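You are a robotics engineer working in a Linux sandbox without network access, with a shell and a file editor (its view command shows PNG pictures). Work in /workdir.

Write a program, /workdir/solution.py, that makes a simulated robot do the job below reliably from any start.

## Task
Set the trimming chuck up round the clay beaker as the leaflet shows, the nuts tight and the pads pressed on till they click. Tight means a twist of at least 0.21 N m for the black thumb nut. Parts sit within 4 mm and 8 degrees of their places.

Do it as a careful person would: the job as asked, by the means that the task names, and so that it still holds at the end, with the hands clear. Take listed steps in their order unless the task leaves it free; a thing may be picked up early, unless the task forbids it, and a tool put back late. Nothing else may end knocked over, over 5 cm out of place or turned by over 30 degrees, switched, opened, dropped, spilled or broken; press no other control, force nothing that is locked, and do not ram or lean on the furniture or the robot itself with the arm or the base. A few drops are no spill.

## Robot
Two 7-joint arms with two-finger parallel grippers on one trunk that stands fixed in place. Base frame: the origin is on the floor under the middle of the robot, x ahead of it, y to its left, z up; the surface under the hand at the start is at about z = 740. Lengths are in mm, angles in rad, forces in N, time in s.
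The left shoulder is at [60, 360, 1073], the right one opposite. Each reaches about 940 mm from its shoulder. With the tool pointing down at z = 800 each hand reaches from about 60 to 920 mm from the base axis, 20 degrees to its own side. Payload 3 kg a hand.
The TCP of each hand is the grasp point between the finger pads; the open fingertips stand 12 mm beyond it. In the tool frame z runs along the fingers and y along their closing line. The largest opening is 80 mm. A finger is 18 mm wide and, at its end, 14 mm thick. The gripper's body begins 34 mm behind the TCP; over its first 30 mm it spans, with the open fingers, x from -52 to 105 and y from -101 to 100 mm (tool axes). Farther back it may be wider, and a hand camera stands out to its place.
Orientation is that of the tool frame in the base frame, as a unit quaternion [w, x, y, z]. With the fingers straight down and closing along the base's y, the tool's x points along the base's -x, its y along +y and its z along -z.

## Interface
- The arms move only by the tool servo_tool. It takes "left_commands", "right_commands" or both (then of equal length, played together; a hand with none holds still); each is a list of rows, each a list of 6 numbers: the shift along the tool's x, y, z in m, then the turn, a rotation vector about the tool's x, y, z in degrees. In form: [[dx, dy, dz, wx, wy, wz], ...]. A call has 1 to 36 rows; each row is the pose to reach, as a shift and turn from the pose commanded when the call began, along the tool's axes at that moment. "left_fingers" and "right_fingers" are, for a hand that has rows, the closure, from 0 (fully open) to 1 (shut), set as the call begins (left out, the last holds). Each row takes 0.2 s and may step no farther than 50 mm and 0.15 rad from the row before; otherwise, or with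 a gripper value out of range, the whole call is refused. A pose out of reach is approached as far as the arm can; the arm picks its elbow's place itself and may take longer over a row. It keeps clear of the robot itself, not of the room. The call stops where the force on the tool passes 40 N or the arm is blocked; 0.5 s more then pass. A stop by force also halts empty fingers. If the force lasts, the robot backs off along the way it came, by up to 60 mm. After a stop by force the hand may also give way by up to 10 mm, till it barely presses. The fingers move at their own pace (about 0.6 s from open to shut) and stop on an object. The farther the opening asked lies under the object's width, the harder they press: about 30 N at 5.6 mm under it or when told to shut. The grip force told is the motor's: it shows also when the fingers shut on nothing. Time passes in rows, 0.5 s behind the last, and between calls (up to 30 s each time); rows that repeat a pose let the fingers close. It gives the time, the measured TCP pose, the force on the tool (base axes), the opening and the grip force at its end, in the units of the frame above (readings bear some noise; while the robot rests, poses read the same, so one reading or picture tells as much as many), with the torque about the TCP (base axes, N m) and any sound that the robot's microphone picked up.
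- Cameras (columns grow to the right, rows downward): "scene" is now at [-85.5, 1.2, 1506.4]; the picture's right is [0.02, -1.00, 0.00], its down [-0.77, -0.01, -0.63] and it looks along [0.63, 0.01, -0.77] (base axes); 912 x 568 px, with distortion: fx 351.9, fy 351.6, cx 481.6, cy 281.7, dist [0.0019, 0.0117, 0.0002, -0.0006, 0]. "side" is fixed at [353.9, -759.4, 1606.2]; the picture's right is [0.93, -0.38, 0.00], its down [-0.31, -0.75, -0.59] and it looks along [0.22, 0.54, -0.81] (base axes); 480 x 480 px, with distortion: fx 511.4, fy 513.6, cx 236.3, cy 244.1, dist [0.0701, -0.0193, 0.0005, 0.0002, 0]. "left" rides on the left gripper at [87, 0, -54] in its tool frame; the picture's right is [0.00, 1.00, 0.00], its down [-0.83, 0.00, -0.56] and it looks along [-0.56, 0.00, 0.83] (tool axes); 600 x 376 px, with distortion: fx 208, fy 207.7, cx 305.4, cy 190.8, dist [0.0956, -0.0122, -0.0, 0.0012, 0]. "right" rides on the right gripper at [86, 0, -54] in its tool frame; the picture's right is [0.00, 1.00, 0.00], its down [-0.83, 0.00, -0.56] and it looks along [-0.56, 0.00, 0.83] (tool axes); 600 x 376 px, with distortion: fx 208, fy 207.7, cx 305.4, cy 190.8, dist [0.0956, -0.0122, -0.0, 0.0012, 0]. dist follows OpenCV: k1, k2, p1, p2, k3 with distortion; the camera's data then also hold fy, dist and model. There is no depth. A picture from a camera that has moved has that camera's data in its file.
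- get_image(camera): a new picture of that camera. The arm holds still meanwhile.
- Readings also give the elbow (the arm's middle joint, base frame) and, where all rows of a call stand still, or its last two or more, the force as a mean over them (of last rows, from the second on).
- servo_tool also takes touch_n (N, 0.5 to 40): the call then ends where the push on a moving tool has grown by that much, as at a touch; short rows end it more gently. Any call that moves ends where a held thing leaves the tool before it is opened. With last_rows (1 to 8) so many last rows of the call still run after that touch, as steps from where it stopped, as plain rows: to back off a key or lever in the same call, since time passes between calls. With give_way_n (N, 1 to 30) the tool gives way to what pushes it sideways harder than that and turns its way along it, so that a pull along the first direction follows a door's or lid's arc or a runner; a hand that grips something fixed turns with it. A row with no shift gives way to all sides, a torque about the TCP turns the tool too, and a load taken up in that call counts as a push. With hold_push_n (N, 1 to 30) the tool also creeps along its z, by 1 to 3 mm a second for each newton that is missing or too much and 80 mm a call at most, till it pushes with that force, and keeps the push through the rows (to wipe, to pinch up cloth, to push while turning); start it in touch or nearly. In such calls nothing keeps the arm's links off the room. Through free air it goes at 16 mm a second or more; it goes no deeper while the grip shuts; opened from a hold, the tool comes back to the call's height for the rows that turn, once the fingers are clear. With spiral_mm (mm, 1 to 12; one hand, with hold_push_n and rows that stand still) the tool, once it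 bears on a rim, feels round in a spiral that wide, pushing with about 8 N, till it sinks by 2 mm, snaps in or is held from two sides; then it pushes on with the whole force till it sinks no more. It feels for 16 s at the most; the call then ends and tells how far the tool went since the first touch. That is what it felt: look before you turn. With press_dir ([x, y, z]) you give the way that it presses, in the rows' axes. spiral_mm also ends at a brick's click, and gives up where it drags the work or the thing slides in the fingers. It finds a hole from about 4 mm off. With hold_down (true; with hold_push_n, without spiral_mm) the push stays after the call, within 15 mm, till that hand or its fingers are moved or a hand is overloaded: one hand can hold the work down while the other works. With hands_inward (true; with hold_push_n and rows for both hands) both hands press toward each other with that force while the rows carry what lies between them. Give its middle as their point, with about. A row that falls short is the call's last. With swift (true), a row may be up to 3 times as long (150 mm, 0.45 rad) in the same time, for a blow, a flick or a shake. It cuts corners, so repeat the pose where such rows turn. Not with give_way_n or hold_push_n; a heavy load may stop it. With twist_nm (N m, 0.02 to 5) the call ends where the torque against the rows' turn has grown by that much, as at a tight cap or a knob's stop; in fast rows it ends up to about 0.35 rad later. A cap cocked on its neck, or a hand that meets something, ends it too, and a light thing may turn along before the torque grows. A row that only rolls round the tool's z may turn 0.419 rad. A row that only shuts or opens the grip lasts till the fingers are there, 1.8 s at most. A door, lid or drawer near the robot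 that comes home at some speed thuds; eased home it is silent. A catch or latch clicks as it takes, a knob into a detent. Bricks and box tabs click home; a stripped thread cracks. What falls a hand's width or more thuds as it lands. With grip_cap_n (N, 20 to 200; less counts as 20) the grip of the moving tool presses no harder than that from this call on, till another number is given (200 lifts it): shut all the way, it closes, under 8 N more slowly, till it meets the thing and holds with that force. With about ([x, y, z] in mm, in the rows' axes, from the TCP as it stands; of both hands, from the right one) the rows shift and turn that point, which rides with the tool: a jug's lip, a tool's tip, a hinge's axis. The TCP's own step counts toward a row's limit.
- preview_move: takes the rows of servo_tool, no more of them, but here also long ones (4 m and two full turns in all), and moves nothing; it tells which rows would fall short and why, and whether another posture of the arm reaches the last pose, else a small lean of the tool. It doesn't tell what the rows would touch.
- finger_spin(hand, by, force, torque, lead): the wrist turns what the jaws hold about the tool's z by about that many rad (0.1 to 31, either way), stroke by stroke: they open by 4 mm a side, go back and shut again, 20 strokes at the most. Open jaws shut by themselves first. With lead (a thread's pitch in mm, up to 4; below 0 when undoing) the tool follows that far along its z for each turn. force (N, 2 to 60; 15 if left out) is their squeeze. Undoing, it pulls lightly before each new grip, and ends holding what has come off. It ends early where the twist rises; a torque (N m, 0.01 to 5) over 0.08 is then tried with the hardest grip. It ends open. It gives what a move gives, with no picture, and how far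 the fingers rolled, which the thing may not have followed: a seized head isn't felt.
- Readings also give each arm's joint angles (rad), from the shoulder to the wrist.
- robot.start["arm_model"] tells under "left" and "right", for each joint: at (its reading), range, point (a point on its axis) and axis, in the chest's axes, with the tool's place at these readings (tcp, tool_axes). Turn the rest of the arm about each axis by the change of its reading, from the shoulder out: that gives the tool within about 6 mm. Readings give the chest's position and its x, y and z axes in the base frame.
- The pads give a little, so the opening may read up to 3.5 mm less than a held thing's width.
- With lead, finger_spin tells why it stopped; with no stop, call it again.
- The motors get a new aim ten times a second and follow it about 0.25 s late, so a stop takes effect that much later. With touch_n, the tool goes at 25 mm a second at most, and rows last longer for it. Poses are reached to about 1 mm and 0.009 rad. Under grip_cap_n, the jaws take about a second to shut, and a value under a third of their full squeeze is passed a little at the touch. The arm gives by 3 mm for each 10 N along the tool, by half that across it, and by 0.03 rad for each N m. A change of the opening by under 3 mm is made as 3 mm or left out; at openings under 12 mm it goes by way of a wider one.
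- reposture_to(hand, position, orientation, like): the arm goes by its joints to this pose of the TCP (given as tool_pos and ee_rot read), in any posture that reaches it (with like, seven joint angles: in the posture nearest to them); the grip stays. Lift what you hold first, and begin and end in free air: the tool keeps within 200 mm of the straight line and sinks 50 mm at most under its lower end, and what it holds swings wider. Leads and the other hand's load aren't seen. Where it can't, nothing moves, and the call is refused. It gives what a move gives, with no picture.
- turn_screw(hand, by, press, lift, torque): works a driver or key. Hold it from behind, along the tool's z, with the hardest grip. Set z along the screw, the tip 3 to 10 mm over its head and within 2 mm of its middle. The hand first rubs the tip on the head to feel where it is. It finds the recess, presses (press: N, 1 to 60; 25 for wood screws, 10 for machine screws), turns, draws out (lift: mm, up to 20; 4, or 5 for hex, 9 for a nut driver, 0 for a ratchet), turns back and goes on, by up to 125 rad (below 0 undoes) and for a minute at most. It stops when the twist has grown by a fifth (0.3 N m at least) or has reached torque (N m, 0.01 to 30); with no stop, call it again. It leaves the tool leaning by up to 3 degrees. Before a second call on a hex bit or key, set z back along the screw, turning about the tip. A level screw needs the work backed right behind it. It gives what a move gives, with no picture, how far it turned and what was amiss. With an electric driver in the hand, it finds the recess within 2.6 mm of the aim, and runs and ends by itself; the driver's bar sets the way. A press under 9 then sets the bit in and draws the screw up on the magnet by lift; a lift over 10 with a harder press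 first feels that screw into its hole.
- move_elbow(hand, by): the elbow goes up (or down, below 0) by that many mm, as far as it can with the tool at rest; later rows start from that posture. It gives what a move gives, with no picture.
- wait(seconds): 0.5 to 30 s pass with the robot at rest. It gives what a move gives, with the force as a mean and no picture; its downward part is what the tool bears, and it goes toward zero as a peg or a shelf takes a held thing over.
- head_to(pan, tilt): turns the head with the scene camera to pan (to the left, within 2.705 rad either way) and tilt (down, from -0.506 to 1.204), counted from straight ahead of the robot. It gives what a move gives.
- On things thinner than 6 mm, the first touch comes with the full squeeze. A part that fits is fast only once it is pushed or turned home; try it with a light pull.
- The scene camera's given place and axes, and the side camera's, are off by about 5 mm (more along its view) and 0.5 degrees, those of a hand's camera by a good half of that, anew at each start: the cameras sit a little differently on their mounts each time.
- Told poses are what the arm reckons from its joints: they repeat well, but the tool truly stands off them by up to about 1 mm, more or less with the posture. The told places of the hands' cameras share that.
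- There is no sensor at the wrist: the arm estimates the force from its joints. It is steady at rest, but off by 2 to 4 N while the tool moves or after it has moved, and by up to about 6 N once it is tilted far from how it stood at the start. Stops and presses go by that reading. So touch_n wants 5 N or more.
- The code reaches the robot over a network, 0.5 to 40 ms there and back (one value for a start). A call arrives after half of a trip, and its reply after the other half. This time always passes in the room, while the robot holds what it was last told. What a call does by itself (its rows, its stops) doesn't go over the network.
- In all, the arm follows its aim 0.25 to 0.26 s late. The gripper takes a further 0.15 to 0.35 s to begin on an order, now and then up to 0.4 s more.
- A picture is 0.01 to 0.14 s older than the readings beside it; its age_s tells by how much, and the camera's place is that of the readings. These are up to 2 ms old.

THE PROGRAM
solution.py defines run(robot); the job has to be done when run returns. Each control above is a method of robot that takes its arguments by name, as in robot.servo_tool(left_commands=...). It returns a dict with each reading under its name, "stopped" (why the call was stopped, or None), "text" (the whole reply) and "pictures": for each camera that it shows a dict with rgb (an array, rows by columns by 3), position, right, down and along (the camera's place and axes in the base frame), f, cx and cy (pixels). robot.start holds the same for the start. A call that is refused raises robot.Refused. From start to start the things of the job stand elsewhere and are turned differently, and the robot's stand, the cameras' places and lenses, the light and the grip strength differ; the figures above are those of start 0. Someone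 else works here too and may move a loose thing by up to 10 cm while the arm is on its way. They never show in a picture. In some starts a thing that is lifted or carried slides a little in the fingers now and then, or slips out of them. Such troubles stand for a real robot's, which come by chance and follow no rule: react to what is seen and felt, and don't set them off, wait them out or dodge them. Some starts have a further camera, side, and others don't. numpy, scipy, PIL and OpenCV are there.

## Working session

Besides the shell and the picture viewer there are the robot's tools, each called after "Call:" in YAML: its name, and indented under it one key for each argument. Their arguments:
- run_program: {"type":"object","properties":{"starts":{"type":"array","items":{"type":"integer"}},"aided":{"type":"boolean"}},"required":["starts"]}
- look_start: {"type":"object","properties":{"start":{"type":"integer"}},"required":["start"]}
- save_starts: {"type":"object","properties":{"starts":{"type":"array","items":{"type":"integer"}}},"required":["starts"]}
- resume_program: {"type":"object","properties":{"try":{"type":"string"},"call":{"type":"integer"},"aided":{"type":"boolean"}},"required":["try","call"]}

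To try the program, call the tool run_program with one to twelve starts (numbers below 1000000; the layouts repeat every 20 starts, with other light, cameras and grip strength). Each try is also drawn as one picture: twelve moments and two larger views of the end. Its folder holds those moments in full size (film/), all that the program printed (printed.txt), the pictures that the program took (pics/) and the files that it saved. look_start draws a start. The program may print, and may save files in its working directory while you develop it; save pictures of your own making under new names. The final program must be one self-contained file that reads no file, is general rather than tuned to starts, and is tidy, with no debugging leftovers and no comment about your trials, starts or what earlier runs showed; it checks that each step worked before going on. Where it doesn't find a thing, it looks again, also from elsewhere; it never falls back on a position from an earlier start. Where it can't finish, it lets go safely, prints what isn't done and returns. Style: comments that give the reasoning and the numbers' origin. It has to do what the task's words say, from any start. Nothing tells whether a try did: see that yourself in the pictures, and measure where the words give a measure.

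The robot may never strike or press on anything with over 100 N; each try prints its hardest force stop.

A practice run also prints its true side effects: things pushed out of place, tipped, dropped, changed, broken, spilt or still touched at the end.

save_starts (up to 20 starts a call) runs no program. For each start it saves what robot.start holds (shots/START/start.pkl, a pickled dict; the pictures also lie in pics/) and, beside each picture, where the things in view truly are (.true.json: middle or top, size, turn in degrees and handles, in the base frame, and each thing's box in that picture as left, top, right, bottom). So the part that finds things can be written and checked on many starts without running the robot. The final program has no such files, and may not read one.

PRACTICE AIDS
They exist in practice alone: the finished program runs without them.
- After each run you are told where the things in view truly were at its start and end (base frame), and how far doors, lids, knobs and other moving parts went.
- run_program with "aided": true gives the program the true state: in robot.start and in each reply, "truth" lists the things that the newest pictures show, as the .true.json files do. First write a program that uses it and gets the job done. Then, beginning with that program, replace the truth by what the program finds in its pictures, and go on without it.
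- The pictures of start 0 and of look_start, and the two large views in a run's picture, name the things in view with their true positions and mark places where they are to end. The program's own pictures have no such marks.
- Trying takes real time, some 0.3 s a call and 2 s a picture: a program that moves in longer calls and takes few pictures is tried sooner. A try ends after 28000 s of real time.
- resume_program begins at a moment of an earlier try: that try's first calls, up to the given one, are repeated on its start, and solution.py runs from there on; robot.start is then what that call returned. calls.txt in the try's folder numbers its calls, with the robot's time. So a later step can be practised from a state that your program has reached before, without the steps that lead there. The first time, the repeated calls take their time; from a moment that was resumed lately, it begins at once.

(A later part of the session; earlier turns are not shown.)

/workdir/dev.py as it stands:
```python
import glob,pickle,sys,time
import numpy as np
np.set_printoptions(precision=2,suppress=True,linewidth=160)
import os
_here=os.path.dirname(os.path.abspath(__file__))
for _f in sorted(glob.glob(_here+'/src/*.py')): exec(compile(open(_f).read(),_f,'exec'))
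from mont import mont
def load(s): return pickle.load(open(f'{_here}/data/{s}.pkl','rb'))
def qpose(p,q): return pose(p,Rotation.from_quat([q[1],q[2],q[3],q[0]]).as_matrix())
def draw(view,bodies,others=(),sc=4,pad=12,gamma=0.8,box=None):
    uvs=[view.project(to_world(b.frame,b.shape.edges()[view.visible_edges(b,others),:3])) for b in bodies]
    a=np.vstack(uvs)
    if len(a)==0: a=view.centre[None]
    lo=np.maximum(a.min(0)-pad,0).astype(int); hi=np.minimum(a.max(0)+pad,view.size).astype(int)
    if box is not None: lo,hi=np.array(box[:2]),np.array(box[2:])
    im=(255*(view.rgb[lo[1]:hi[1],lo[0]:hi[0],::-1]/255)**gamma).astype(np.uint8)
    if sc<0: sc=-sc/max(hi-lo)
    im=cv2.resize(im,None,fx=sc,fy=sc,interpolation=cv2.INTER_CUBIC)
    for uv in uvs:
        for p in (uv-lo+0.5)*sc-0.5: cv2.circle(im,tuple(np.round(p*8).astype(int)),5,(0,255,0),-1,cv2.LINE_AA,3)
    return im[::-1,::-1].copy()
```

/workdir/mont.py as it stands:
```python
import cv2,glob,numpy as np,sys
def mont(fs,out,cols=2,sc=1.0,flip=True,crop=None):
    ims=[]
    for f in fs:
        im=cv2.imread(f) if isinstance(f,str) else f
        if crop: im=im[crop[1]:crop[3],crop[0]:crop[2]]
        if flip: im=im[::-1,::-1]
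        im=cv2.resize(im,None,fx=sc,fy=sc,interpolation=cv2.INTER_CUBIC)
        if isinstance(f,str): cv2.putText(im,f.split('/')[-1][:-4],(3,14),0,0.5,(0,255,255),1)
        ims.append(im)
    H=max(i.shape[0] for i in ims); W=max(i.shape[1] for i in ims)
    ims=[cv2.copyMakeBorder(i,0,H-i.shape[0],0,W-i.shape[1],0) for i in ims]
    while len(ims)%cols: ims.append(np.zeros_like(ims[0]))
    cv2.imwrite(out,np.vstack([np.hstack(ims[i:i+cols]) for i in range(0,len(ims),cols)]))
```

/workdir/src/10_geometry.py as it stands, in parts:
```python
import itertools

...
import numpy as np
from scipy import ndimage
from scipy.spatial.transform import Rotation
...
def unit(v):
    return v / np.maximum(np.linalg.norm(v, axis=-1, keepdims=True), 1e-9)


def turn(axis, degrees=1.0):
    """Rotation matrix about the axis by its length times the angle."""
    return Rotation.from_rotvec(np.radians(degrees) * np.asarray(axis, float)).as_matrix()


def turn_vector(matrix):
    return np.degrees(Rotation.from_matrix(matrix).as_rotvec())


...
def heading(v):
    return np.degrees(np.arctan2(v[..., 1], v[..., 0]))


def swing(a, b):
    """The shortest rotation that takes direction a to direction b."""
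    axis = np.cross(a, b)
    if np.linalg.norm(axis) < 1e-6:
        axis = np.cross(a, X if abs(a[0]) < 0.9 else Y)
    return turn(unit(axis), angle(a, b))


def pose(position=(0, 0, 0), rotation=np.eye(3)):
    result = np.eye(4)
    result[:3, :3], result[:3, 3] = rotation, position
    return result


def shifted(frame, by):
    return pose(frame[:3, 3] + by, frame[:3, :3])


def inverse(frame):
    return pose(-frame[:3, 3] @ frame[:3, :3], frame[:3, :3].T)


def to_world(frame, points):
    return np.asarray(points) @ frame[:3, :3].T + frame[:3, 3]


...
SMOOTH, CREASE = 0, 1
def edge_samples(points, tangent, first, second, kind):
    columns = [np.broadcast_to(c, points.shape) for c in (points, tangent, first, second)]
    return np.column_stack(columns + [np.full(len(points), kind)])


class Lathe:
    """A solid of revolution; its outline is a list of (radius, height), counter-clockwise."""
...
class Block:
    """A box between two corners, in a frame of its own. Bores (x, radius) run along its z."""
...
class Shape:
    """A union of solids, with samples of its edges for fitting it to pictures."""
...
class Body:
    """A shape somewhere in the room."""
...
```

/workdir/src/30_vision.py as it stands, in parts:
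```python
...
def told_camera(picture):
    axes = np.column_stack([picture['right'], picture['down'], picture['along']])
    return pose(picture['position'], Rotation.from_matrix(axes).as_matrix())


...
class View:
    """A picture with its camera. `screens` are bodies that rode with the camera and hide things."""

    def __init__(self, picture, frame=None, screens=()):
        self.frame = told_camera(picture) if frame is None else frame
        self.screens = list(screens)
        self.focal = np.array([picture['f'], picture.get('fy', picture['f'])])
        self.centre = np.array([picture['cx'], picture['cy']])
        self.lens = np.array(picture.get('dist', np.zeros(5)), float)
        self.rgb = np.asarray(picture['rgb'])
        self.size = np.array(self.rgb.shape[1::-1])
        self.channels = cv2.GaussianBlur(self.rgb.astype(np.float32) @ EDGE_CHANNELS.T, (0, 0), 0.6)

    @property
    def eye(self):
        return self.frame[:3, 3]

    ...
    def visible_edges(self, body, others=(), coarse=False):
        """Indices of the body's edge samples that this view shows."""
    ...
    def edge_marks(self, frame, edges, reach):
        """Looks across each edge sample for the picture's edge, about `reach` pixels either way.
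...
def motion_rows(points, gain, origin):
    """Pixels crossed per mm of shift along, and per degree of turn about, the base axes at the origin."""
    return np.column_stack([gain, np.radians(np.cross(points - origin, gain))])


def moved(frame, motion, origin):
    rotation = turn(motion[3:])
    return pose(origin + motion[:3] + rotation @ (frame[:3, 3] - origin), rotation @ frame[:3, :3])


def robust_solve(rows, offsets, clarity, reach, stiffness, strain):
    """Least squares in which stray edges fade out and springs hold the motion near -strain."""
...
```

```bash
cd /workdir && cat > src/20_parts.py <<'E'


# ----------------------------------------------------------------------------
# The kit and the gripper, as measured in pictures.
# A part's origin is the middle of its foot, and its z points up once it is set up.
# ----------------------------------------------------------------------------

TABLE_TOP, BOARD_TOP, PLATE_TOP = 740.0, 752.0, 780.6
STUD_CIRCLE, STUD_HEIGHT, PIN_HEIGHT = 94.3, 44.5, 30.2
JAW_STUD_HOLE, JAW_POST_HOLE = 22.5, -29.1
STATIONS = [pose(rotation=turn(Z, degrees)) for degrees in (0, 120, 240)]


def lathe(*outline):
    return Shape(Lathe(outline))


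def rod(radius, height, at=(0, 0, 0)):
    return Lathe([(0, 0), (radius, 0), (radius, height - 1), (radius - 1, height), (0, height)], at)


PLATE = Shape(Lathe([(0, -11.4), (120, -11.4), (120, 0), (0, 0)]), rod(4, PIN_HEIGHT),
              *[rod(3.9, STUD_HEIGHT, to_world(station, STUD_CIRCLE * X)) for station in STATIONS],
              *[Block((45.9, side * 15.4, 0), (109.6, side * 18, 5), station) for station in STATIONS for side in (1, -1)],
              spacing=3)


class Kind:
    """A kind of part: its shape, its width in the fingers and the height of the TCP on it."""

    def __init__(self, name, count, shape, width, grip):
        self.name, self.count, self.shape, self.width, self.grip = name, count, shape, width, grip
        self.height = shape.high[2]


MAT = Kind('cork mat', 1, lathe((4.6, 0), (28.8, 0), (28.8, 11.5), (4.6, 11.5)), 58, 13.5)
CONE = Kind('cone', 1, lathe((4.5, 0), (22.5, 0), (22.5, 12), (15.5, 37.3), (4.5, 37.3)), 45, 15)
JAW = Kind('jaw', 3, Shape(Block((-40.5, -14, 0), (40.5, 14, 17.8), bores=((JAW_POST_HOLE, 5.3), (JAW_STUD_HOLE, 4.6)))),
           28, 18.5)
WASHER = Kind('washer', 3, lathe((5.1, 0), (12, 0), (12, 3.6), (5.1, 3.6)), 24, 11)
NUT = Kind('thumb nut', 3, lathe((3.9, 0), (8.5, 0), (8.5, 5.8), (14.7, 5.8), (14.7, 16.7), (3.9, 16.7)), 29.5, 16)
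POST = Kind('post', 3, lathe((0, 0), (4.85, 0), (4.85, 68.8), (3.8, 70), (0, 70)), 10, 61)
PAD = Kind('pad', 3, lathe((5.5, 0), (10, 0), (11.45, 0.8), (11.45, 21.9), (9.3, 26.1), (0, 26.1), (0, 16), (5.5, 16)),
           23, 17)
BEAKER = Kind('beaker', 1, lathe((24.5, 0), (28.8, 0), (28.8, 76), (22, 88), (16.3, 88), (16.3, 84), (0, 84), (0, 76),
                                 (24.5, 72)), 57.5, 78)
SPINNER = Kind('spinner', 1, lathe((0, 0), (14.1, 0), (14.1, 16.3), (12.6, 19.6), (7.9, 19.6), (6.5, 17.6), (0, 17.6)),
               28, 18)
KINDS = MAT, CONE, JAW, WASHER, NUT, POST, PAD, BEAKER, SPINNER


@functools.cache
def fingers(opening):
    """Both fingers in the tool frame: the pads, and the shanks that splay out behind them."""
    pieces = ((9, 0, 14, -7, 12), (10, 4, 22, -20, -7), (11, 10, 27, -36, -20))
    return Shape(*[Block((-x, side * (opening / 2 + inner), back), (x, side * (opening / 2 + outer), front))
                   for x, inner, outer, back, front in pieces for side in (1, -1)])


# The gripper's body, the box on its back, the camera, its stalk and the wrist's flange.
HAND = Shape(Block((-24, -102, -60), (24, 102, -34)), Block((-31, -102, -113), (31, 102, -60)),
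             Block((-52, -17, -84), (-25, 17, -47)),
             Block((-14, -21, -14), (14, 21, 14), pose((95, 0, -67), turn(Y, -34))),
             Block((-40, -12, -8), (30, 12, 8), pose((62, 0, -82), turn(Y, -25))),
             Block((-42, -42, -160), (42, 42, -113)))


def finger_edges(opening):
    """The lines on the finger pads that the hand's own camera sees clearly, as edge samples."""
    lines = (((8.54, 1.5, 9.72), (8.54, 12, 9.72)), ((-8.54, 3, -5.56), (-8.54, 7, -5.56)),
             ((8.54, 9.46, -2.5), (8.54, 9.46, 10.5)), ((-7, 8.2, -5.56), (7, 8.2, -5.56)),
             ((8.54, 14.5, -2.5), (8.54, 14.3, 10.5)))
    ends = [(np.array(line) + opening / 2 * Y) * (1, side, 1) for line in lines for side in (1, -1)]
    return np.vstack([edge_samples(np.linspace(a, b, 10), unit(b - a), X, X, CREASE) for a, b in ends])
E
sed -i 's/^import itertools/import functools\nimport itertools/' src/10_geometry.py
cat >> src/30_vision.py <<'E'


def springs(shift, rotation, axes=np.eye(3)):
    """Stiffness of a belief that is good to so many mm along, and degrees about, these axes."""
    result = np.zeros((6, 6))
    for block, spread in ((slice(0, 3), shift), (slice(3, 6), rotation)):
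        result[block, block] = axes / np.broadcast_to(spread, 3) ** 2 @ axes.T
    return result


def strain_of(frame, rest, middle):
    """How far a body has shifted and turned from its pose of rest, at its middle."""
    return np.r_[to_world(frame, middle) - to_world(rest, middle), turn_vector(frame[:3, :3] @ rest[:3, :3].T)]


def fit(body, views, stiffness, others=(), reaches=(3, 2, 1.3, 1), coarse=False, rest=None):
    """The body, moved till its edges lie on those of the pictures. Springs tie it to where it was."""
    rest = body.frame if rest is None else rest
    body, edges = Body(body.shape, body.frame, body.kind), body.shape.edges(coarse)
    for reach in reaches:
        marks = [view.edge_marks(body.frame, edges[index], reach)
                 for view in views if len(index := view.visible_edges(body, others, coarse))]
        if not marks:
            break
        points, gain, offsets, clarity = (np.concatenate(column) for column in zip(*marks))
        motion, _ = robust_solve(motion_rows(points, gain, body.middle), offsets, clarity, reach, stiffness,
                                 strain_of(body.frame, rest, body.shape.middle))
        body.frame = moved(body.frame, motion, body.middle)
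    return body


def agreement(body, views, others=(), coarse=False):
    """The share of the body's visible edges that the pictures bear out."""
    edges = body.shape.edges(coarse)
    marks = [view.edge_marks(body.frame, edges[index], 1.5)[2:]
             for view in views if len(index := view.visible_edges(body, others, coarse))]
    if not marks:
        return 0.0
    offsets, clarity = (np.concatenate(column) for column in zip(*marks))
    return np.sum(clarity * np.exp(-0.5 * (offsets / 0.7) ** 2)) / (len(offsets) + 5)


def calibrate(views, mount, plate):
    """The true mount of a hand camera and the plate's pose, from views of the plate and the fingers.

    The fingers tie the camera to the tool; the plate, seen from several sides, fixes its turn.
    """
    told, first = mount, plate.frame
    stiffness = linalg.block_diag(springs(3, 0.25), springs((8, 8, 0.5), (0.1, 0.1, 3)))
    plate, edges = Body(PLATE, plate.frame), PLATE.edges()

    def camera_rows(view, points, gain):
        rows = -motion_rows(points, gain, view.eye)
        return (rows.reshape(-1, 3) @ view.tool[:3, :3]).reshape(-1, 6)

    def finger_match(shift):
        total = 0
        for view in views:
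            view.frame = view.tool @ mount
            _, _, offsets, clarity = view.edge_marks(view.tool @ pose(-shift), finger_edges(view.opening), 1.5)
            total += np.sum(clarity * np.exp(-0.5 * (offsets / 1.2) ** 2))
        return total

    for stage, reach in enumerate((9, 7, 5, 4, 3, 2, 2, 1.5, 1.2, 1, 1)):
        if stage == 5:
            # The fingers' lines lie close together, so first try shifts across the line of sight.
            trials = [mount[:3, :3] @ (a, b, 0) for a in np.arange(-4, 4.1) for b in np.arange(-6, 6.1)]
            mount = shifted(mount, max(trials, key=finger_match))
        rows, offsets, clarity = [], [], []
        for view in views:
            view.frame = view.tool @ mount
            points, gain, offset, clear = view.edge_marks(plate.frame, edges[view.visible_edges(plate)], reach)
            rows.append(np.hstack([camera_rows(view, points, gain), motion_rows(points, gain, plate.frame[:3, 3])]))
            offsets.append(offset)
            clarity.append(clear)
            if stage >= 5:
                points, gain, offset, clear = view.edge_marks(view.tool, finger_edges(view.opening), reach)
                rows.append(np.hstack([camera_rows(view, points, gain), np.zeros((len(points), 6))]))
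                offsets.append(offset)
                clarity.append(3 * clear)
        strain = np.r_[strain_of(mount, told, np.zeros(3)), strain_of(plate.frame, first, np.zeros(3))]
        motion, _ = robust_solve(np.vstack(rows), np.concatenate(offsets), np.concatenate(clarity), reach, stiffness, strain)
        mount = moved(mount, motion[:6], mount[:3, 3])
        plate.frame = moved(plate.frame, motion[6:], plate.frame[:3, 3])
    for view in views:
        view.frame = view.tool @ mount
    return mount, plate
E
python - <<'E'
s=open('/workdir/src/30_vision.py').read()
s=s.replace('''    """A picture with its camera. `screens` are bodies that rode with the camera and hide things."""

    def __init__(self, picture, frame=None, screens=()):
        self.frame = told_camera(picture) if frame is None else frame
        self.screens = list(screens)
''','''    """A picture with its camera; for a hand's camera also the tool's pose and the fingers, which hide things."""

    def __init__(self, picture, tool=None, mount=None, opening=0.0):
        self.frame = told_camera(picture) if tool is None else tool @ mount
        self.tool, self.opening = tool, opening
        self.screens = [] if tool is None else [Body(fingers(round(opening)), tool)]
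''')
open('/workdir/src/30_vision.py','w').write(s)
s=open('/workdir/src/10_geometry.py').read()
s=s.replace('from scipy import ndimage','from scipy import linalg, ndimage')
open('/workdir/src/10_geometry.py','w').write(s)
E
cat > src/40_arm.py <<'E'


# ----------------------------------------------------------------------------
# The arms
# ----------------------------------------------------------------------------

DOWN = np.diag([-1.0, 1.0, -1.0])
FULL_OPENING = 80.0


def attitude(yaw, pitch=0.0):
    """Fingers down. At yaw 0 the camera is on the robot's side; pitch raises it, about the closing line."""
    return turn(Z, yaw) @ DOWN @ turn(Y, pitch)


class Arm:
    ROW_SHIFT, ROW_TURN = 45.0, 8.0  # a little under what servo_tool takes in a row

    def __init__(self, robot, side):
        self.robot, self.side, self.sign = robot, side, 1 if side == 'left' else -1
        model = {key: np.array(value, float) for key, value in robot.start['arm_model'][side].items()}
        self.model, self.model_tool = model, pose(model['tcp'], Rotation.from_matrix(model['tool_axes'].T).as_matrix())
        self.chest = pose(robot.start['chest position'], np.transpose(robot.start['chest axes']))
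        self.shoulder = to_world(self.chest, model['point'][0])
        self.note(robot.start)
        self.aim = self.tool
        self.told_mount = self.mount = inverse(self.tool) @ told_camera(robot.start['pictures'][side])

    def note(self, reply):
        w, x, y, z = reply[self.side + '_ee_rot']
        self.tool = pose(reply[self.side + '_tool_pos'], Rotation.from_quat([x, y, z, w]).as_matrix())
        self.joints = np.array(reply[self.side + '_joint angles'])
        self.opening, self.force = reply[self.side + '_opening'], np.array(reply[self.side + '_force'])
        self.reply = reply

    def look(self):
        picture = self.robot.get_image(camera=self.side)['pictures'][self.side]
        # The camera's told place is steadier than the tool's, so the tool's is taken from it.
        return View(picture, told_camera(picture) @ inverse(self.told_mount), self.mount, self.opening)

    def chain(self, joints):
        """The tool's pose, and a point and the axis of each joint, at these joint angles."""
        turns = Rotation.from_rotvec(self.model['axis'] * (joints - self.model['at'])[:, None]).as_matrix()
        frame, points, axes = self.chest, [], []
        for point, axis, rotation in zip(self.model['point'], self.model['axis'], turns):
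            points.append(to_world(frame, point))
            axes.append(frame[:3, :3] @ axis)
            frame = frame @ pose(point - rotation @ point, rotation)
        return frame @ self.model_tool, np.array(points), np.array(axes)

    def bearing(self, frame):
        """A tool pose's yaw, counted round the middle of the wrist's range, and its lean as a turn vector."""
        lean = swing(-Z, frame[:3, 2])
        middle = heading(frame[:3, 3] - self.shoulder) - 45 * self.sign
        return middle + (heading(-lean.T @ frame[:3, 0]) - middle + 180) % 360 - 180, turn_vector(lean)

    def posture(self, frame):
        """Joint angles for this tool pose with the elbow straight up, or None if it is out of easy reach."""
        azimuth = heading(frame[:3, 3] - self.shoulder)
        joints = np.array([np.radians(azimuth), 0.5, 0, 1.8, 0, 0.9, np.radians(azimuth - self.bearing(frame)[0])])
        free = [0, 1, 3, 4, 5, 6]
        for _ in range(25):
            tool, points, axes = self.chain(joints)
            error = np.r_[frame[:3, 3] - tool[:3, 3], 200 * np.radians(turn_vector(frame[:3, :3] @ tool[:3, :3].T))]
            if np.linalg.norm(error) < 0.5:
                # The elbow is straight at 0.47 rad and the wrist at 0; both lose a freedom there.
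                clear = np.minimum(joints - self.model['range'][:, 0], self.model['range'][:, 1] - joints)
                return joints if clear.min() > 0.15 and joints[3] > 0.85 and joints[5] > 0.3 else None
            slopes = np.hstack([np.cross(axes, tool[:3, 3] - points), 200 * axes])[free]
            step = np.linalg.solve(slopes @ slopes.T + 100 * np.eye(6), slopes @ error)
            joints[free] += step / max(1, np.abs(step).max() / 0.5)
        return None

    def path(self, goal, row_shift):
        """Tool poses from the present aim to the goal, turning the way round that the wrist allows."""
        (yaw, lean), (end_yaw, end_lean) = self.bearing(self.aim), self.bearing(goal)
        way = goal[:3, 3] - self.aim[:3, 3]
        count = int(max(np.linalg.norm(way) / row_shift,
                        (abs(end_yaw - yaw) + np.linalg.norm(end_lean - lean)) / self.ROW_TURN)) + 1
        return [pose(self.aim[:3, 3] + t * way, turn(lean + t * (end_lean - lean)) @ attitude(yaw + t * (end_yaw - yaw)))
                for t in np.arange(1, count + 1) / count]

    def play(self, poses, opening=None, **options):
        """One call of servo_tool through these poses. Tells whether it ran to its end."""
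        rows = [inverse(self.aim) @ frame for frame in poses]
        options[self.side + '_commands'] = [[*map(float, row[:3, 3] / 1000), *map(float, turn_vector(row[:3, :3]))]
                                            for row in rows]
        if opening is not None:
            options[self.side + '_fingers'] = float(np.clip(1 - opening / FULL_OPENING, 0, 1))
        self.note(self.robot.servo_tool(**options))
        # Rows count from the commanded pose, which is not told. It is the last row, unless the call was cut short.
        miss = strain_of(self.tool, poses[-1], np.zeros(3))
        arrived = not self.reply['stopped'] and np.linalg.norm(miss[:3]) < 1.5 and np.linalg.norm(miss[3:]) < 1.2
        self.aim = poses[-1] if arrived else self.tool
        return not self.reply['stopped']

    def move(self, goal, opening=None, row_shift=ROW_SHIFT, **options):
        poses = self.path(goal, row_shift)
        # A call's whole turn stays well under half a turn, where turn vectors flip.
        per_call = 36 if np.linalg.norm(turn_vector(goal[:3, :3] @ self.aim[:3, :3].T)) < 20 else 18
        return all(self.play(poses[i:i + per_call], opening, **options) for i in range(0, len(poses), per_call))

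    def grip(self, opening, **options):
        return self.play([self.aim], opening, **options)
E
cat > build.py <<'E'
import glob,sys
src=''.join(open(f).read() for f in sorted(glob.glob('/workdir/src/*.py')))
for f in sys.argv[1:]: src+='\n\n'+open(f).read()
open('/workdir/solution.py','w').write(src); compile(src,'solution.py','exec'); print(len(src.splitlines()),'lines')
E
cat >> dev.py <<'E'
class FakeRobot:
    def __init__(s,d): s.start=dict(d['start']); s.start['pictures']={}
def setup(s,h):
    d=load(s); L=[e for e in d['log'] if e['cam']==h]
    ms=[inverse(qpose(e['pos'],e['rot']))@told_camera(e['pic']) for e in L]
    M=pose(np.mean([m[:3,3] for m in ms],0),Rotation.from_matrix([m[:3,:3] for m in ms]).mean().as_matrix())
    V=[]
    for e in L:
        v=View(e['pic'],told_camera(e['pic'])@inverse(M),M,e['opening']); v.tag=e['tag']; v.extra=e['extra']; V.append(v)
    return d,V,M
MO=pickle.load(open(_here+'/data/mounts.pkl','rb'))
def views(s,h):
    d,V,M=setup(s,h)
    for v in V: v.frame=v.tool@MO[s,h][0]
    return d,V
def arms(s):
    st=pickle.load(open(f'{_here}/shots/{s}/start.pkl','rb')); r=type('R',(),dict(start=st))
    return [Arm(r,h) for h in('left','right')]
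E
ls shots | head -30 | tr '\n' ' '
export OMP_NUM_THREADS=1; python - <<'E'
from dev import *
rng=np.random.default_rng(0)
A=arms(0)[1]; t=time.time()
print(A.chain(A.joints)[0]-A.tool)
for p,y,b in(((600,-200,800),0,0),((809,-25,800),0,0),((809,-25,800),0,-15),((809,-25,800),180,15),((809,-25,800),180,25),((400,-300,760),0,45),((400,-300,760),90,45),((400,-300,760),0,-50)): print(p,y,b,A.posture(pose(p,attitude(y,b))))
print(time.time()-t)
for s in range(20):
  for h in('left','right'):
    d,V,M=setup(s,h); P=MO[s,h][1]; t=time.time()
    m,pl=calibrate([v for v in V if v.tag in('plate','survey')],M,Body(PLATE,pose(np.r_[P[:2,3]+rng.normal(0,5,2),780.6])))
    e=np.r_[strain_of(m,MO[s,h][0],np.zeros(3)),strain_of(pl.frame,P,np.zeros(3))]
    if abs(e).max()>0.3 or s==0: print(s,h,e,round(time.time()-t,1))
E
```

```text
0 1 10 11 12 13 14 15 16 17 18 19 2 3 4 5 6 7 8 9 [[ 0.   -0.    0.   -0.01]
 [-0.   -0.   -0.    0.11]
 [-0.   -0.    0.    0.67]
 [ 0.    0.    0.    0.  ]]
(600, -200, 800) 0 0 [ 0.29  0.5   0.    2.16 -0.    0.48  0.29]
(809, -25, 800) 0 0 None
(809, -25, 800) 0 -15 [ 0.44  1.15  0.    1.02 -0.16  0.74  0.54]
(809, -25, 800) 180 15 [ 0.44  1.15  0.    1.02 -0.16  0.74 -2.6 ]
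(809, -25, 800) 180 25 [ 0.43  1.08  0.    1.2  -0.38  0.49 -2.41]
(400, -300, 760) 0 45 [0.13 0.52 0.   2.3  0.1  1.1  0.05]
(400, -300, 760) 90 45 [ 0.43  0.41  0.    2.55 -1.    0.87 -0.22]
(400, -300, 760) 0 -50 None
0.011555910110473633
0 left [-0.02 -0.01  0.   -0.01  0.    0.01  0.02  0.   -0.    0.01  0.01 -0.01] 1.6
0 right [ 0.01 -0.02  0.01  0.01 -0.01 -0.01  0.02  0.02  0.04 -0.02  0.01 -0.01] 1.5
3 left [-7.04  4.42  4.79  0.84  0.5   1.52 -4.81 -2.7  -0.32 -0.1   0.03 -0.72] 1.5
```

```bash
cd /workdir && python - <<'E'
s=open('src/40_arm.py').read()
s=s.replace('''        free = [0, 1, 3, 4, 5, 6]
        for _ in range(25):''','''        cost = np.diag([100, 100, 4000, 100, 300, 100, 100])  # the joints that swing the elbow aside come last
        for _ in range(40):''')
s=s.replace('''                # The elbow is straight at 0.47 rad and the wrist at 0; both lose a freedom there.
''','''                # The elbow is straight at 0.47 rad, and the arm feels forces poorly near there.
''')
s=s.replace('''joints if clear.min() > 0.15 and joints[3] > 0.85 and joints[5] > 0.3 else None''','''joints if clear.min() > 0.15 and joints[3] > 0.85 else None''')
s=s.replace('''200 * axes])[free]
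            step = np.linalg.solve(slopes @ slopes.T + 100 * np.eye(6), slopes @ error)
            joints[free] += step''','''200 * axes])
            step = np.linalg.solve(slopes @ slopes.T + cost, slopes @ error)
            joints += step''')
open('src/40_arm.py','w').write(s)
E
cat > exp1.py <<'E'
np.set_printoptions(precision=2,suppress=True,linewidth=200)
def say(tag,a):
    t=a.reply['text']; 
    print(tag,'| pos',a.tool[:3,3],'miss',strain_of(a.tool,a.aim,np.zeros(3)),'F',a.force,'T',a.reply[a.side+'_torque'],'open',a.opening,a.reply[a.side+'_gripper_force'],a.reply['stopped'],[l for l in t.split('\n') if not any(l.startswith(k) for k in('left_','right_','t:','chest','head'))])
def truth_body(robot,kind,word,i=0):
    t=[t for t in robot.start['truth'] if t['name'].endswith(word)][i]
    return Body(kind.shape,pose((*t['centre'][:2],t['foot_top_z'][0]),turn(Z,t['yaw'] if kind is JAW else 0)),kind)
def travel(a,goal,z=960,**kw):
    up=a.aim.copy(); up[2,3]=max(z,up[2,3]); a.move(up)
    up=goal.copy(); up[2,3]=max(z,goal[2,3]); a.move(up,**kw); a.move(goal)
def park(a): travel(a,pose((330,a.sign*480,1050),DOWN))
def cal(a,c):
    V=[]
    for dx,dy,yaw,w in ((0,20,0,80),(-10,-10,-70*a.sign,40),(-10,0,40*a.sign,8)):
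        a.move(pose((c[0]+dx,c[1]+a.sign*dy,890),attitude(yaw)),opening=w); a.play([a.aim]*3); V.append(a.look()); say('cal',a)
    a.mount,pl=calibrate(V,a.mount,Body(PLATE,pose((c[0],c[1],PLATE_TOP))))
    print('mount',strain_of(a.mount,a.told_mount,np.zeros(3)),'plate',pl.frame[:3,3],agreement(pl,V)); return pl
def pick(a,b,yaw=0):
    k=b.kind; V=[]
    g=pose(to_world(b.frame,k.grip*Z),attitude(yaw))
    travel(a,shifted(pose(g[:3,3],attitude(yaw+50*a.sign*-1)),(0,0,70)),opening=80); V.append(a.look())
    a.move(shifted(g,(0,0,70))); V.append(a.look())
    n=fit(b,V,springs((3,3,.3),(.1,.1,3))); print('seen',k.name,strain_of(n.frame,b.frame,np.zeros(3)),round(agreement(n,V),2))
    g=pose(to_world(n.frame,k.grip*Z),attitude(heading(n.frame[:3,0])+(180 if abs((heading(n.frame[:3,0])-yaw+180)%360-180)>90 else 0) if k is JAW else yaw))
    a.move(shifted(g,(0,0,30)),opening=min(80,k.width+14)); a.move(g,row_shift=10); say('down',a)
    a.grip(0,grip_cap_n=20 if k is BEAKER else 200); say('grip',a)
    held=inverse(a.tool)@n.frame; held[1,3]=0
    a.move(shifted(a.aim,(0,0,30)),row_shift=6); say('lift',a)
    return held
def place(a,k,held,pl,rel,rise,yaw,host=None,others=(),touch=7):
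    def goal(F):
        T=F@rel
        if k is not JAW:
            G=T@inverse(held); T=T@pose(rotation=turn(Z,yaw-heading(-G[:3,0])))
        return T@inverse(held)
    host=host or pl
    travel(a,shifted(goal(host.frame),(0,0,rise+22)),z=990); v=a.look()
    part=Body(k.shape,v.tool@held,k)
    p2=fit(pl,[v],springs((2,2,.5),(.1,.1,1)),[part,*others]); print('plate',strain_of(p2.frame,pl.frame,np.zeros(3)),round(agreement(p2,[v],[part,*others]),2))
    if host is pl: h2=p2
    else:
        h2=fit(host,[v],springs((1.5,1.5,.3),(.3,.3,2) if host.kind is not POST else (1.5,1.5,.1)),[part,pl,*others]); print('host',strain_of(h2.frame,host.frame,host.shape.middle),round(agreement(h2,[v],[part,pl,*others]),2))
    pl.frame=p2.frame; host.frame=h2.frame
    n=fit(part,[v],springs((1,.5,1),(.5,1.5,.5),v.tool[:3,:3])); h=inverse(v.tool)@n.frame
    print('held',strain_of(h,held,k.shape.middle),round(agreement(n,[v]),2)); held=h
    g=goal(host.frame); a.move(shifted(g,(0,0,rise+3)),row_shift=10); say('over',a)
    a.move(shifted(g,(0,0,-3)),row_shift=1.5,touch_n=touch); say('touch %.1f'%(a.tool[2,3]-g[2,3]),a)
    return Body(k.shape,a.tool@held,k)
def release(a,k):
    a.grip(min(80,k.width+10)); a.move(shifted(a.aim,(0,0,60)),row_shift=15); say('free',a)
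def run(robot):
    L,R=Arm(robot,'left'),Arm(robot,'right'); c=robot.start['truth'][0]['centre']
    park(R); park(L)
    pl=cal(L,c)
    travel(L,pose((c[0]-60,c[1]+150,800),DOWN),opening=0)
    done=[]
    for k,w,z,rise in((MAT,'mat',0,30),(CONE,'cone',12,18)):
        held=pick(L,truth_body(robot,k,w)); done.append(place(L,k,held,pl,pose((0,0,z)),rise,-30,others=done)); release(L,k)
    jaws=[]
    for i in range(3):
        b=truth_body(robot,JAW,'jaw',i); y=heading(b.frame[:3,0]); S=(0,120,240)[i]
        want=(0,-60,60)[i]; flip=0 if i==0 else 180
        y=(y+flip+209)%360-209
        if y>100: print('flip',y); y-=180
        held=pick(L,b,y); jaws.append(place(L,JAW,held,pl,STATIONS[i]@pose(((STUD_CIRCLE-JAW_STUD_HOLE),0,0)),44.5,0,others=done)); done.append(jaws[-1]); release(L,JAW)
    park(L); pl=cal(R,c)
    held=pick(R,truth_body(robot,WASHER,'washer')); done.append(place(R,WASHER,held,pl,STATIONS[2]@pose((STUD_CIRCLE,0,19)),26.5,60,others=done)); release(R,WASHER)
    held=pick(R,truth_body(robot,NUT,'nut')); place(R,NUT,held,pl,STATIONS[2]@pose((STUD_CIRCLE,0,22)),22.5,60,others=done)
    R.look()
    for i in range(3):
        R.note(robot.finger_spin(hand='right',by=6.3,force=15,torque=0.3,lead=2)); say('spin',R); R.aim=R.tool; R.look()
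    release(R,NUT)
    held=pick(R,truth_body(robot,POST,'post')); post=place(R,POST,held,pl,pose((JAW_POST_HOLE,0,0)),18,0,host=jaws[2],others=done); release(R,POST)
    held=pick(R,truth_body(robot,PAD,'pad')); place(R,PAD,held,pl,pose((0,0,52)),18,0,host=post,others=done)
    R.move(shifted(R.aim,(0,0,-20)),row_shift=1,touch_n=25); say('press',R); release(R,PAD); R.look()
    park(R); robot.get_image(camera='scene')
E
python build.py exp1.py
```

```text
700 lines
```

Call:
run_program:
  starts: [5]
  aided: true

```text
start 5: the program ran to its end; ended at 392 s after 209 calls; force stops 2, the hardest at 124 N; side effects: none; picture: runs/009_start5/film.png
truly, at the start (base frame, mm): chuck plate middle [515.0, -25.0, 789.0], turned -90.0 degrees; chuck jaw middle [586.0, 152.0, 761.0], turned 10.0 degrees; nylon washer middle [530.0, -195.0, 766.0], turned -90.0 degrees; steel chuck post middle [605.0, -215.0, 787.0], turned -90.0 degrees; chuck jaw middle [624.0, 231.0, 761.0], turned 103.0 degrees; nylon washer middle [530.0, -245.0, 766.0], turned -90.0 degrees; steel chuck post middle [605.0, -270.0, 787.0], turned -90.0 degrees; chuck jaw middle [538.0, 395.0, 749.0], turned 3.0 degrees; nylon washer middle [530.0, -295.0, 766.0], turned -90.0 degrees; steel chuck post middle [605.0, -325.0, 787.0], turned -90.0 degrees; cork mat middle [385.0, 155.0, 758.0], turned -90.0 degrees; wooden centring cone middle [616.0, 328.0, 771.0], turned -168.0 degrees; upturned clay beaker middle [416.0, 396.0, 784.0], turned 43.0 degrees; brass trimming spinner middle [370.0, 60.0, 762.0], turned -90.0 degrees; black thumb nut middle [422.0, -174.0, 760.0], turned 90.0 degrees; rubber pad middle [469.0, -175.0, 765.0], turned -138.0 degrees
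truly, at the end (base frame, mm): chuck plate middle [515.0, -25.0, 789.0], turned -90.0 degrees; chuck jaw middle [586.0, -25.0, 791.0], turned 0.0 degrees; nylon washer middle [467.0, -106.0, 802.0], turned -30.0 degrees; steel chuck post middle [492.0, -62.0, 817.0], turned -90.0 degrees; chuck jaw middle [479.0, 37.0, 791.0], turned 121.0 degrees; nylon washer middle [530.0, -245.0, 766.0], turned -90.0 degrees; steel chuck post middle [605.0, -270.0, 787.0], turned -90.0 degrees; chuck jaw middle [478.0, -87.0, 791.0], turned -120.0 degrees; nylon washer middle [530.0, -295.0, 766.0], turned -90.0 degrees; steel chuck post middle [605.0, -325.0, 787.0], turned -90.0 degrees; cork mat middle [515.0, -25.0, 788.0], turned -120.0 degrees; wooden centring cone middle [514.0, -25.0, 813.0], turned 162.0 degrees; upturned clay beaker middle [416.0, 396.0, 784.0], turned 43.0 degrees; brass trimming spinner middle [370.0, 60.0, 762.0], turned -90.0 degrees; black thumb nut middle [468.0, -106.0, 817.0], turned 114.0 degrees; rubber pad middle [469.0, -175.0, 765.0], turned -138.0 degrees
 the commanded pose now lies on the row's line, as far along as the tool got"]
free | pos [493.4 -62.9 902.8] miss [-0.1 -0.5  0.1  0.   0.  -0. ] F [ 1.3 -1.2 -1.6] T [0.12, 0.17, -0.06] open 20.0 0.0 None ["right joints allow a turn about the tool's z of: [2.094, -4.189]"]
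seen pad [-0.16 -0.07 -0.12 -0.   -0.    0.19] 0.68
down | pos [ 470.3 -174.1  816.6] miss [0. 0. 0. 0. 0. 0.] F [-0.8 -2.1  0.2] T [-0.01, 0.02, 0.23] open 78.6 0.0 stopped in row 4 (right hand): the force on the tool passed its limit at 54 N (the readings are from after the stop); the commanded pose is now the measured one ["right joints allow a turn about the tool's z of: [2.443, -4.887]", 'stops so far: 2, the hardest at 124 N', 'stopped in row 4 (right hand): the force on the tool passed its limit at 54 N (the readings are from after the stop); the commanded pose is now the measured one']
grip | pos [ 470.6 -174.6  815.7] miss [ 0.3  -0.5  -0.9  -0.69  0.   -0.23] F [-1.   0.3  0.8] T [0.02, -0.13, 0.01] open 0.0 24.8 None ["right joints allow a turn about the tool's z of: [2.443, -4.887]", 'stops so far: 2, the hardest at 124 N']
lift | pos [ 469.7 -174.2  845.7] miss [-0.6  -0.1  -0.9  -0.81  0.   -0.23] F [ 0.4 -1.  -1.8] T [0.07, -0.01, 0.05] open 0.0 24.6 None ["right joints allow a turn about the tool's z of: [2.443, -4.014]", 'stops so far: 2, the hardest at 124 N']
plate [-0.15 -0.05 -0.38 -0.01  0.02  0.1 ] 0.77
host [-0.17  0.4  -0.    0.53 -0.07 -0.  ] 0.63
held [-0.08 -0.13 -0.03  0.01 -0.    0.  ] 0.08
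over | pos [495.1 -66.7 918.9] miss [ 0.33 -0.3   0.28  0.    0.07  0.01] F [ 1.2 -0.7 -2.1] T [-0.03, 0.11, 0.17] open 0.0 24.4 None ["right joints allow a turn about the tool's z of: [2.094, -4.189]", 'stops so far: 2, the hardest at 124 N']
touch -2.6 | pos [495.1 -67.1 895. ] miss [ 0.33 -0.7   0.38  0.    0.07  0.12] F [ 0.1 -2.3 -1.4] T [0.22, -0.09, 0.13] open 0.0 24.2 None ["right joints allow a turn about the tool's z of: [2.094, -4.189]", 'stops so far: 2, the hardest at 124 N']
press | pos [494.5 -66.3 874.7] miss [-0.27  0.1   0.08  0.    0.07  0.12] F [ 1.2 -0.9  0.3] T [-0.03, -0.01, 0.11] open 0.0 25.2 None ["right joints allow a turn about the tool's z of: [2.269, -4.189]", 'stops so far: 2, the hardest at 124 N']
free | pos [494.5 -66.5 934.9] miss [-0.27 -0.1   0.28 -0.11 -0.27 -0.  ] F [-0.4  0.1 -3.1] T [-0.03, -0.02, 0.0] open 33.0 0.1 None ["right joints allow a turn about the tool's z of: [2.094, -4.014]", 'stops so far: 2, the hardest at 124 N']
```

```bash
cd /workdir && sed -e "s/\[\"[a-z]* joints allow[^\"]*\",\? \?//; s/'stops so far[^']*',\? \?//; s/'stopped in row[^']*'//" runs/009_start5/printed.txt | cut -c1-420 | grep -v '^lift\|^free' | head -90
```

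```text
cal | pos [514.9  -4.8 890.2] miss [-0.1  0.2  0.2  0.   0.   0. ] F [1.4 1.4 0.5] T [-0.32, 0.2, -0.05] open 80.0 0.1 None ]
cal | pos [505.4 -35.4 890.4] miss [ 0.4  -0.4   0.4   0.22 -0.29  0.11] F [0.3 0.8 0. ] T [0.05, 0.19, -0.12] open 40.0 0.0 None ]
cal | pos [505.1 -24.6 890. ] miss [ 0.1   0.4   0.   -0.03 -0.25  0.13] F [1.1 0.8 0.7] T [-0.12, 0.04, -0.12] open 8.0 0.0 None ]
mount [ 2.95  3.37 -2.99  0.3   0.23  0.18] plate [515.6  -24.97 781.15] 0.6967457065987952
seen cork mat [ 0.33 -0.3  -0.01 -0.01 -0.01 -0.04] 0.71
down | pos [385.5 154.9 765.2] miss [ 0.17  0.2  -0.29 -0.   -0.11  0.11] F [-0.2  0.6  0.1] T [-0.2, -0.08, 0.12] open 72.0 0.1 None ]
grip | pos [385.4 154.9 765.3] miss [ 0.07  0.2  -0.19 -0.   -0.11  0.11] F [-0.2  0.5  0.2] T [-0.2, -0.08, 0.11] open 57.2 33.9 None ]
plate [-0.25 -0.08  0.1  -0.05 -0.01 -0.03] 0.65
held [-0.2  -0.08 -0.17  0.02 -0.83  0.01] 0.65
over | pos [515.3 -25.3 827.2] miss [-0.06 -0.35 -0.18  0.19 -0.1  -0.27] F [0.5 0.9 1.4] T [-0.17, 0.1, 0.09] open 57.2 34.0 None ]
touch 0.9 | pos [515.8 -25.8 795.3] miss [0. 0. 0. 0. 0. 0.] F [0.6 1.5 1.1] T [0.01, 0.12, 0.04] open 57.2 34.1 stopped in row 25 (left hand): the force on the tool changed by as much as was asked; the commanded pose now lies on the row's line, as far along as the tool got "stopped in row 25 (left hand): the force on the tool changed by as much as was asked; the commanded pose now lies on the row's line, as far alon
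seen cone [ 0.02  0.21  0.01 -0.01 -0.   -0.03] 0.63
down | pos [615.2 328.  766.8] miss [-0.81 -0.21 -0.21  0.    0.23 -0.11] F [0.8 0.8 0.3] T [-0.05, 0.21, -0.15] open 59.0 0.1 None ]
grip | pos [615.1 327.9 766.8] miss [-0.91 -0.31 -0.21  0.    0.23 -0.11] F [0.8 0.8 0.2] T [-0.05, 0.2, -0.14] open 43.8 34.3 None ]
plate [ 0.17  0.08  0.36 -0.03 -0.01  0.02] 0.66
held [-0.93 -0.12 -0.45  0.01 -0.01 -0.01] 0.6
over | pos [512.9 -24.1 828.6] miss [-1.05 -0.22 -0.34  0.05  0.09 -0.13] F [0.6 1.6 0. ] T [-0.17, 0.18, -0.1] open 43.8 34.2 None ]
touch 0.9 | pos [513.5 -24.5 808.8] miss [0. 0. 0. 0. 0. 0.] F [4.7 0.8 0.2] T [-0.19, 0.06, 0.18] open 43.8 33.9 stopped in row 16 (left hand): the force on the tool changed by as much as was asked; the commanded pose now lies on the row's line, as far along as the tool got "stopped in row 16 (left hand): the force on the tool changed by as much as was asked; the commanded pose now lies on the row's line, as far alo
seen jaw [-0.11 -0.09  0.54 -0.01  0.02 -0.55] 0.81
down | pos [586.4 152.1 770.9] miss [ 0.51  0.19 -0.14  0.01 -0.11 -0.39] F [0.1 0.2 0.2] T [-0.13, 0.09, 0.03] open 41.8 0.1 None ]
grip | pos [586.4 152.2 770.9] miss [ 0.51  0.29 -0.14 -0.1  -0.12 -0.39] F [0.  0.3 0.1] T [-0.14, 0.07, 0.02] open 27.2 34.2 None ]
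plate [-0.46  0.2  -0.63  0.    0.03  0.01] 0.72
held [-0.88  0.03  2.42 -0.03  0.08  0.25] 0.85
over | pos [586.9 -24.6 848.4] miss [ 0.41  0.09 -0.9   0.16  0.01 -0.22] F [0.9 0.6 0.2] T [-0.19, 0.37, 0.07] open 27.2 33.4 None ]
touch 1.5 | pos [586.6 -25.  803.3] miss [0. 0. 0. 0. 0. 0.] F [0.4 1.1 0.1] T [-0.3, -0.13, 0.08] open 27.2 33.8 stopped in row 34 (left hand): the force on the tool changed by as much as was asked; the commanded pose now lies on the row's line, as far along as the tool got "stopped in row 34 (left hand): the force on the tool changed by as much as was asked; the commanded pose now lies on the row's line, as far alo
seen jaw [0.24 0.04 0.35 0.   0.01 0.11] 0.83
down | pos [623.7 231.  769.9] miss [-0.54 -0.04 -0.95  0.55  0.15 -0.04] F [ 1.2 -0.6  0.2] T [-0.04, 0.02, 0.25] open 42.0 0.0 None ]
grip | pos [623.6 231.  769.9] miss [-0.64 -0.04 -0.95  0.55  0.15 -0.04] F [ 1.3 -0.6  0.2] T [-0.03, 0.03, 0.25] open 27.2 34.1 None ]
plate [ 0.4  -0.47  0.18 -0.   -0.   -0.09] 0.73
held [-0.51 -0.02  0.12  0.01 -0.28 -0.03] 0.9
over | pos [478.8  37.4 846.5] miss [-0.55 -0.13  0.33 -0.34 -0.14  0.23] F [ 1.1  1.1 -0.4] T [-0.12, 0.12, 0.11] open 27.2 34.3 None ]
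touch 20.5 | pos [478.7  36.  819.2] miss [0. 0. 0. 0. 0. 0.] F [ 0.5  1.7 -0.2] T [-0.11, 0.03, -0.09] open 27.2 33.4 stopped in row 20 (left hand): the force on the tool changed by as much as was asked; the commanded pose now lies on the row's line, as far along as the tool got "stopped in row 20 (left hand): the force on the tool changed by as much as was asked; the commanded pose now lies on the row's line, as fa
seen jaw [-0.01  0.19 -0.72  0.   -0.    0.1 ] 0.88
down | pos [538.1 395.2 758.5] miss [ 0.11  0.01  0.72  0.11  0.   -0.23] F [0.  0.4 0.2] T [0.15, 0.13, 0.11] open 41.6 0.0 None ]
grip | pos [538.1 395.4 758.3] miss [ 0.11  0.21  0.52  0.11  0.   -0.12] F [0.  0.6 0.2] T [0.13, 0.01, 0.12] open 27.2 34.0 None ]
plate [-0.63  0.87 -1.01  0.03  0.04  0.24] 0.7
held [-0.76  0.02  0.03  0.06 -0.19  0.05] 0.86
over | pos [478.  -86.7 846.7] miss [-0.68  0.65 -0.1   0.04 -0.07 -0.25] F [ 0.2  0.6 -0.1] T [0.04, 0.04, 0.04] open 27.2 33.9 None ]
touch 0.7 | pos [478.5 -87.  800. ] miss [0. 0. 0. 0. 0. 0.] F [-0.4  1.2  0.9] T [0.04, -0.1, 0.1] open 27.2 33.8 stopped in row 34 (left hand): the force on the tool changed by as much as was asked; the commanded pose now lies on the row's line, as far along as the tool got "stopped in row 34 (left hand): the force on the tool changed by as much as was asked; the commanded pose now lies on the row's line, as far al
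cal | pos [513.9 -45.8 890.1] miss [-1.1 -0.8  0.1  0.   0.   0. ] F [ 1.1 -1.2 -1.1] T [0.02, 0.08, 0.14] open 80.0 0.0 None ]
cal | pos [504.7 -15.1 890.4] miss [-0.3  -0.1   0.4  -0.25 -0.04  0.05] F [ 0.  -2.7 -1. ] T [0.2, -0.2, 0.08] open 40.0 0.0 None ]
cal | pos [504.7 -25.8 890.4] miss [-0.3  -0.8   0.4   0.15  0.07  0.27] F [-0.4 -2.3 -0.2] T [0.27, -0.13, 0.11] open 8.0 0.1 None ]
mount [ 2.67 -1.29 -3.11  0.15 -0.07 -0.02] plate [515.02 -25.01 780.6 ] 0.45620139800548093
seen washer [-0.1  -0.13 -0.04 -0.    0.    0.02] 0.66
down | pos [ 529.  -195.9  775.4] miss [-0.9  -0.77  0.44  0.    0.23 -0.11] F [ 0.7 -1.9 -0.3] T [0.13, 0.13, 0.05] open 37.8 0.0 None ]
grip | pos [ 529.3 -194.9  775.7] miss [-0.6   0.23  0.74  0.    0.23 -0.11] F [ 0.9 -1.9 -1. ] T [0.05, 0.21, 0.13] open 22.8 34.5 None ]
plate [-0.05  0.08 -0.22  0.   -0.02  0.18] 0.77
held [-0.57 -0.04 -0.16  0.01  1.07 -0.  ] 0.58
over | pos [ 466.7 -108.2  841.2] miss [-0.45 -0.46  0.69 -0.22  0.01 -0.16] F [-1.5 -2.3 -1.4] T [0.15, -0.17, 0.01] open 22.8 33.8 None ]
touch 1.2 | pos [ 466.8 -107.6  812.2] miss [0. 0. 0. 0. 0. 0.] F [-1.4 -1.6 -0.1] T [0.1, -0.04, -0.08] open 22.8 33.9 stopped in row 22 (right hand): the force on the tool changed by as much as was asked; the commanded pose now lies on the row's line, as far along as the tool got "stopped in row 22 (right hand): the force on the tool changed by as much as was asked; the commanded pose now lies on the row's line, as
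seen thumb nut [-0.25  0.02 -0.1  -0.    0.   -0.06] 0.66
down | pos [ 421.6 -174.   767.5] miss [-0.15 -0.02 -0.4   0.   -0.23  0.34] F [ 0.5 -1.5  0.6] T [0.02, 0.11, 0.11] open 43.8 0.1 None ]
grip | pos [ 421.7 -174.   767.4] miss [-0.05 -0.02 -0.5   0.   -0.23  0.34] F [ 0.6 -1.6  0.3] T [0.03, 0.11, 0.11] open 29.2 34.2 None ]
plate [-0.08  0.15  0.34  0.02 -0.02 -0.02] 0.76
held [-0.16 -0.01 -0.05 -0.02  0.27  0.  ] 0.64
over | pos [ 467.5 -105.7  843.9] miss [-0.11  0.94  0.22  0.26  0.26  0.1 ] F [-0.4 -1.7 -1.4] T [0.22, -0.13, 0.09] open 29.2 33.6 None ]
touch 21.1 | pos [ 467.7 -105.7  839.3] miss [0. 0. 0. 0. 0. 0.] F [-0.4 -2.  -1.2] T [0.32, -0.01, 0.1] open 29.2 34.1 stopped in row 5 (right hand): the force on the tool changed by as much as was asked; the commanded pose now lies on the row's line, as far along as the tool got "stopped in row 5 (right hand): the force on the tool changed by as much as was asked; the commanded pose now lies on the row's line, as f
spin | pos [ 467.7 -106.8  838. ] miss [ 0.   -1.1  -1.3  -0.34 -0.32 -1.54] F [ 2.1 -0.2 -0.6] T [0.08, 0.33, 0.09] open 46.0 0.0 None ['fingers rolled: 6.301', 'strokes: 4']
spin | pos [ 468.  -106.3  836.8] miss [ 0.3   0.5  -1.2   0.    0.   -1.08] F [-0.6 -0.7 -3. ] T [-0.03, 0.0, 0.12] open 42.0 0.1 None ['fingers rolled: 6.301', 'strokes: 4']
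spin | pos [ 467.6 -106.3  835.7] miss [-0.4   0.   -1.1  -0.1  -0.05 -1.69] F [ 1.9  0.  -1.3] T [-0.02, 0.29, 0.1] open 42.0 0.0 None ['fingers rolled: 6.301', 'strokes: 4']
seen post [ 0.05 -0.1  -0.01 -0.   -0.   -0.05] 0.48
down | pos [ 605.3 -215.1  812.6] miss [ 0.25 -0.   -0.39 -0.11 -0.11 -0.11] F [ 0.5 -0.3  0.5] T [-0.14, 0.09, 0.2] open 24.4 0.0 None ]
grip | pos [ 605.3 -215.1  812.8] miss [ 0.25 -0.   -0.19 -0.11 -0.11 -0.11] F [ 0.7 -0.3  0.5] T [-0.14, 0.09, 0.2] open 10.0 34.1 None ]
plate [-0.13 -0.58 -0.04  0.03 -0.   -0.39] 0.68
host [-0.44 -1.44  0.07  0.02  0.02  0.4 ] 0.68
held [-0.39  0.05 -0.19 -0.04 -0.91 -0.  ] 0.61
over | pos [493.6 -63.  863.4] miss [ 0.35 -0.66  0.8   0.27  0.01  0.22] F [ 1.6 -1.1 -0.8] T [0.06, 0.27, -0.07] open 10.0 34.7 None ]
touch 1.1 | pos [493.5 -62.4 842.7] miss [0. 0. 0. 0. 0. 0.] F [ 1.1 -1.3 -1.4] T [0.12, 0.05, 0.16] open 10.0 34.7 stopped in row 17 (right hand): the force on the tool changed by as much as was asked; the commanded pose now lies on the row's line, as far along as the tool got "stopped in row 17 (right hand): the force on the tool changed by as much as was asked; the commanded pose now lies on the row's line, as far
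seen pad [-0.16 -0.07 -0.12 -0.   -0.    0.19] 0.68
down | pos [ 470.3 -174.1  816.6] miss [0. 0. 0. 0. 0. 0.] F [-0.8 -2.1  0.2] T [-0.01, 0.02, 0.23] open 78.6 0.0 stopped in row 4 (right hand): the force on the tool passed its limit at 54 N (the readings are from after the stop); the commanded pose is now the measured one ]
grip | pos [ 470.6 -174.6  815.7] miss [ 0.3  -0.5  -0.9  -0.69  0.   -0.23] F [-1.   0.3  0.8] T [0.02, -0.13, 0.01] open 0.0 24.8 None ]
plate [-0.15 -0.05 -0.38 -0.01  0.02  0.1 ] 0.77
host [-0.17  0.4  -0.    0.53 -0.07 -0.  ] 0.63
held [-0.08 -0.13 -0.03  0.01 -0.    0.  ] 0.08
over | pos [495.1 -66.7 918.9] miss [ 0.33 -0.3   0.28  0.    0.07  0.01] F [ 1.2 -0.7 -2.1] T [-0.03, 0.11, 0.17] open 0.0 24.4 None ]
touch -2.6 | pos [495.1 -67.1 895. ] miss [ 0.33 -0.7   0.38  0.    0.07  0.12] F [ 0.1 -2.3 -1.4] T [0.22, -0.09, 0.13] open 0.0 24.2 None ]
press | pos [494.5 -66.3 874.7] miss [-0.27  0.1   0.08  0.    0.07  0.12] F [ 1.2 -0.9  0.3] T [-0.03, -0.01, 0.11] open 0.0 25.2 None ]
```

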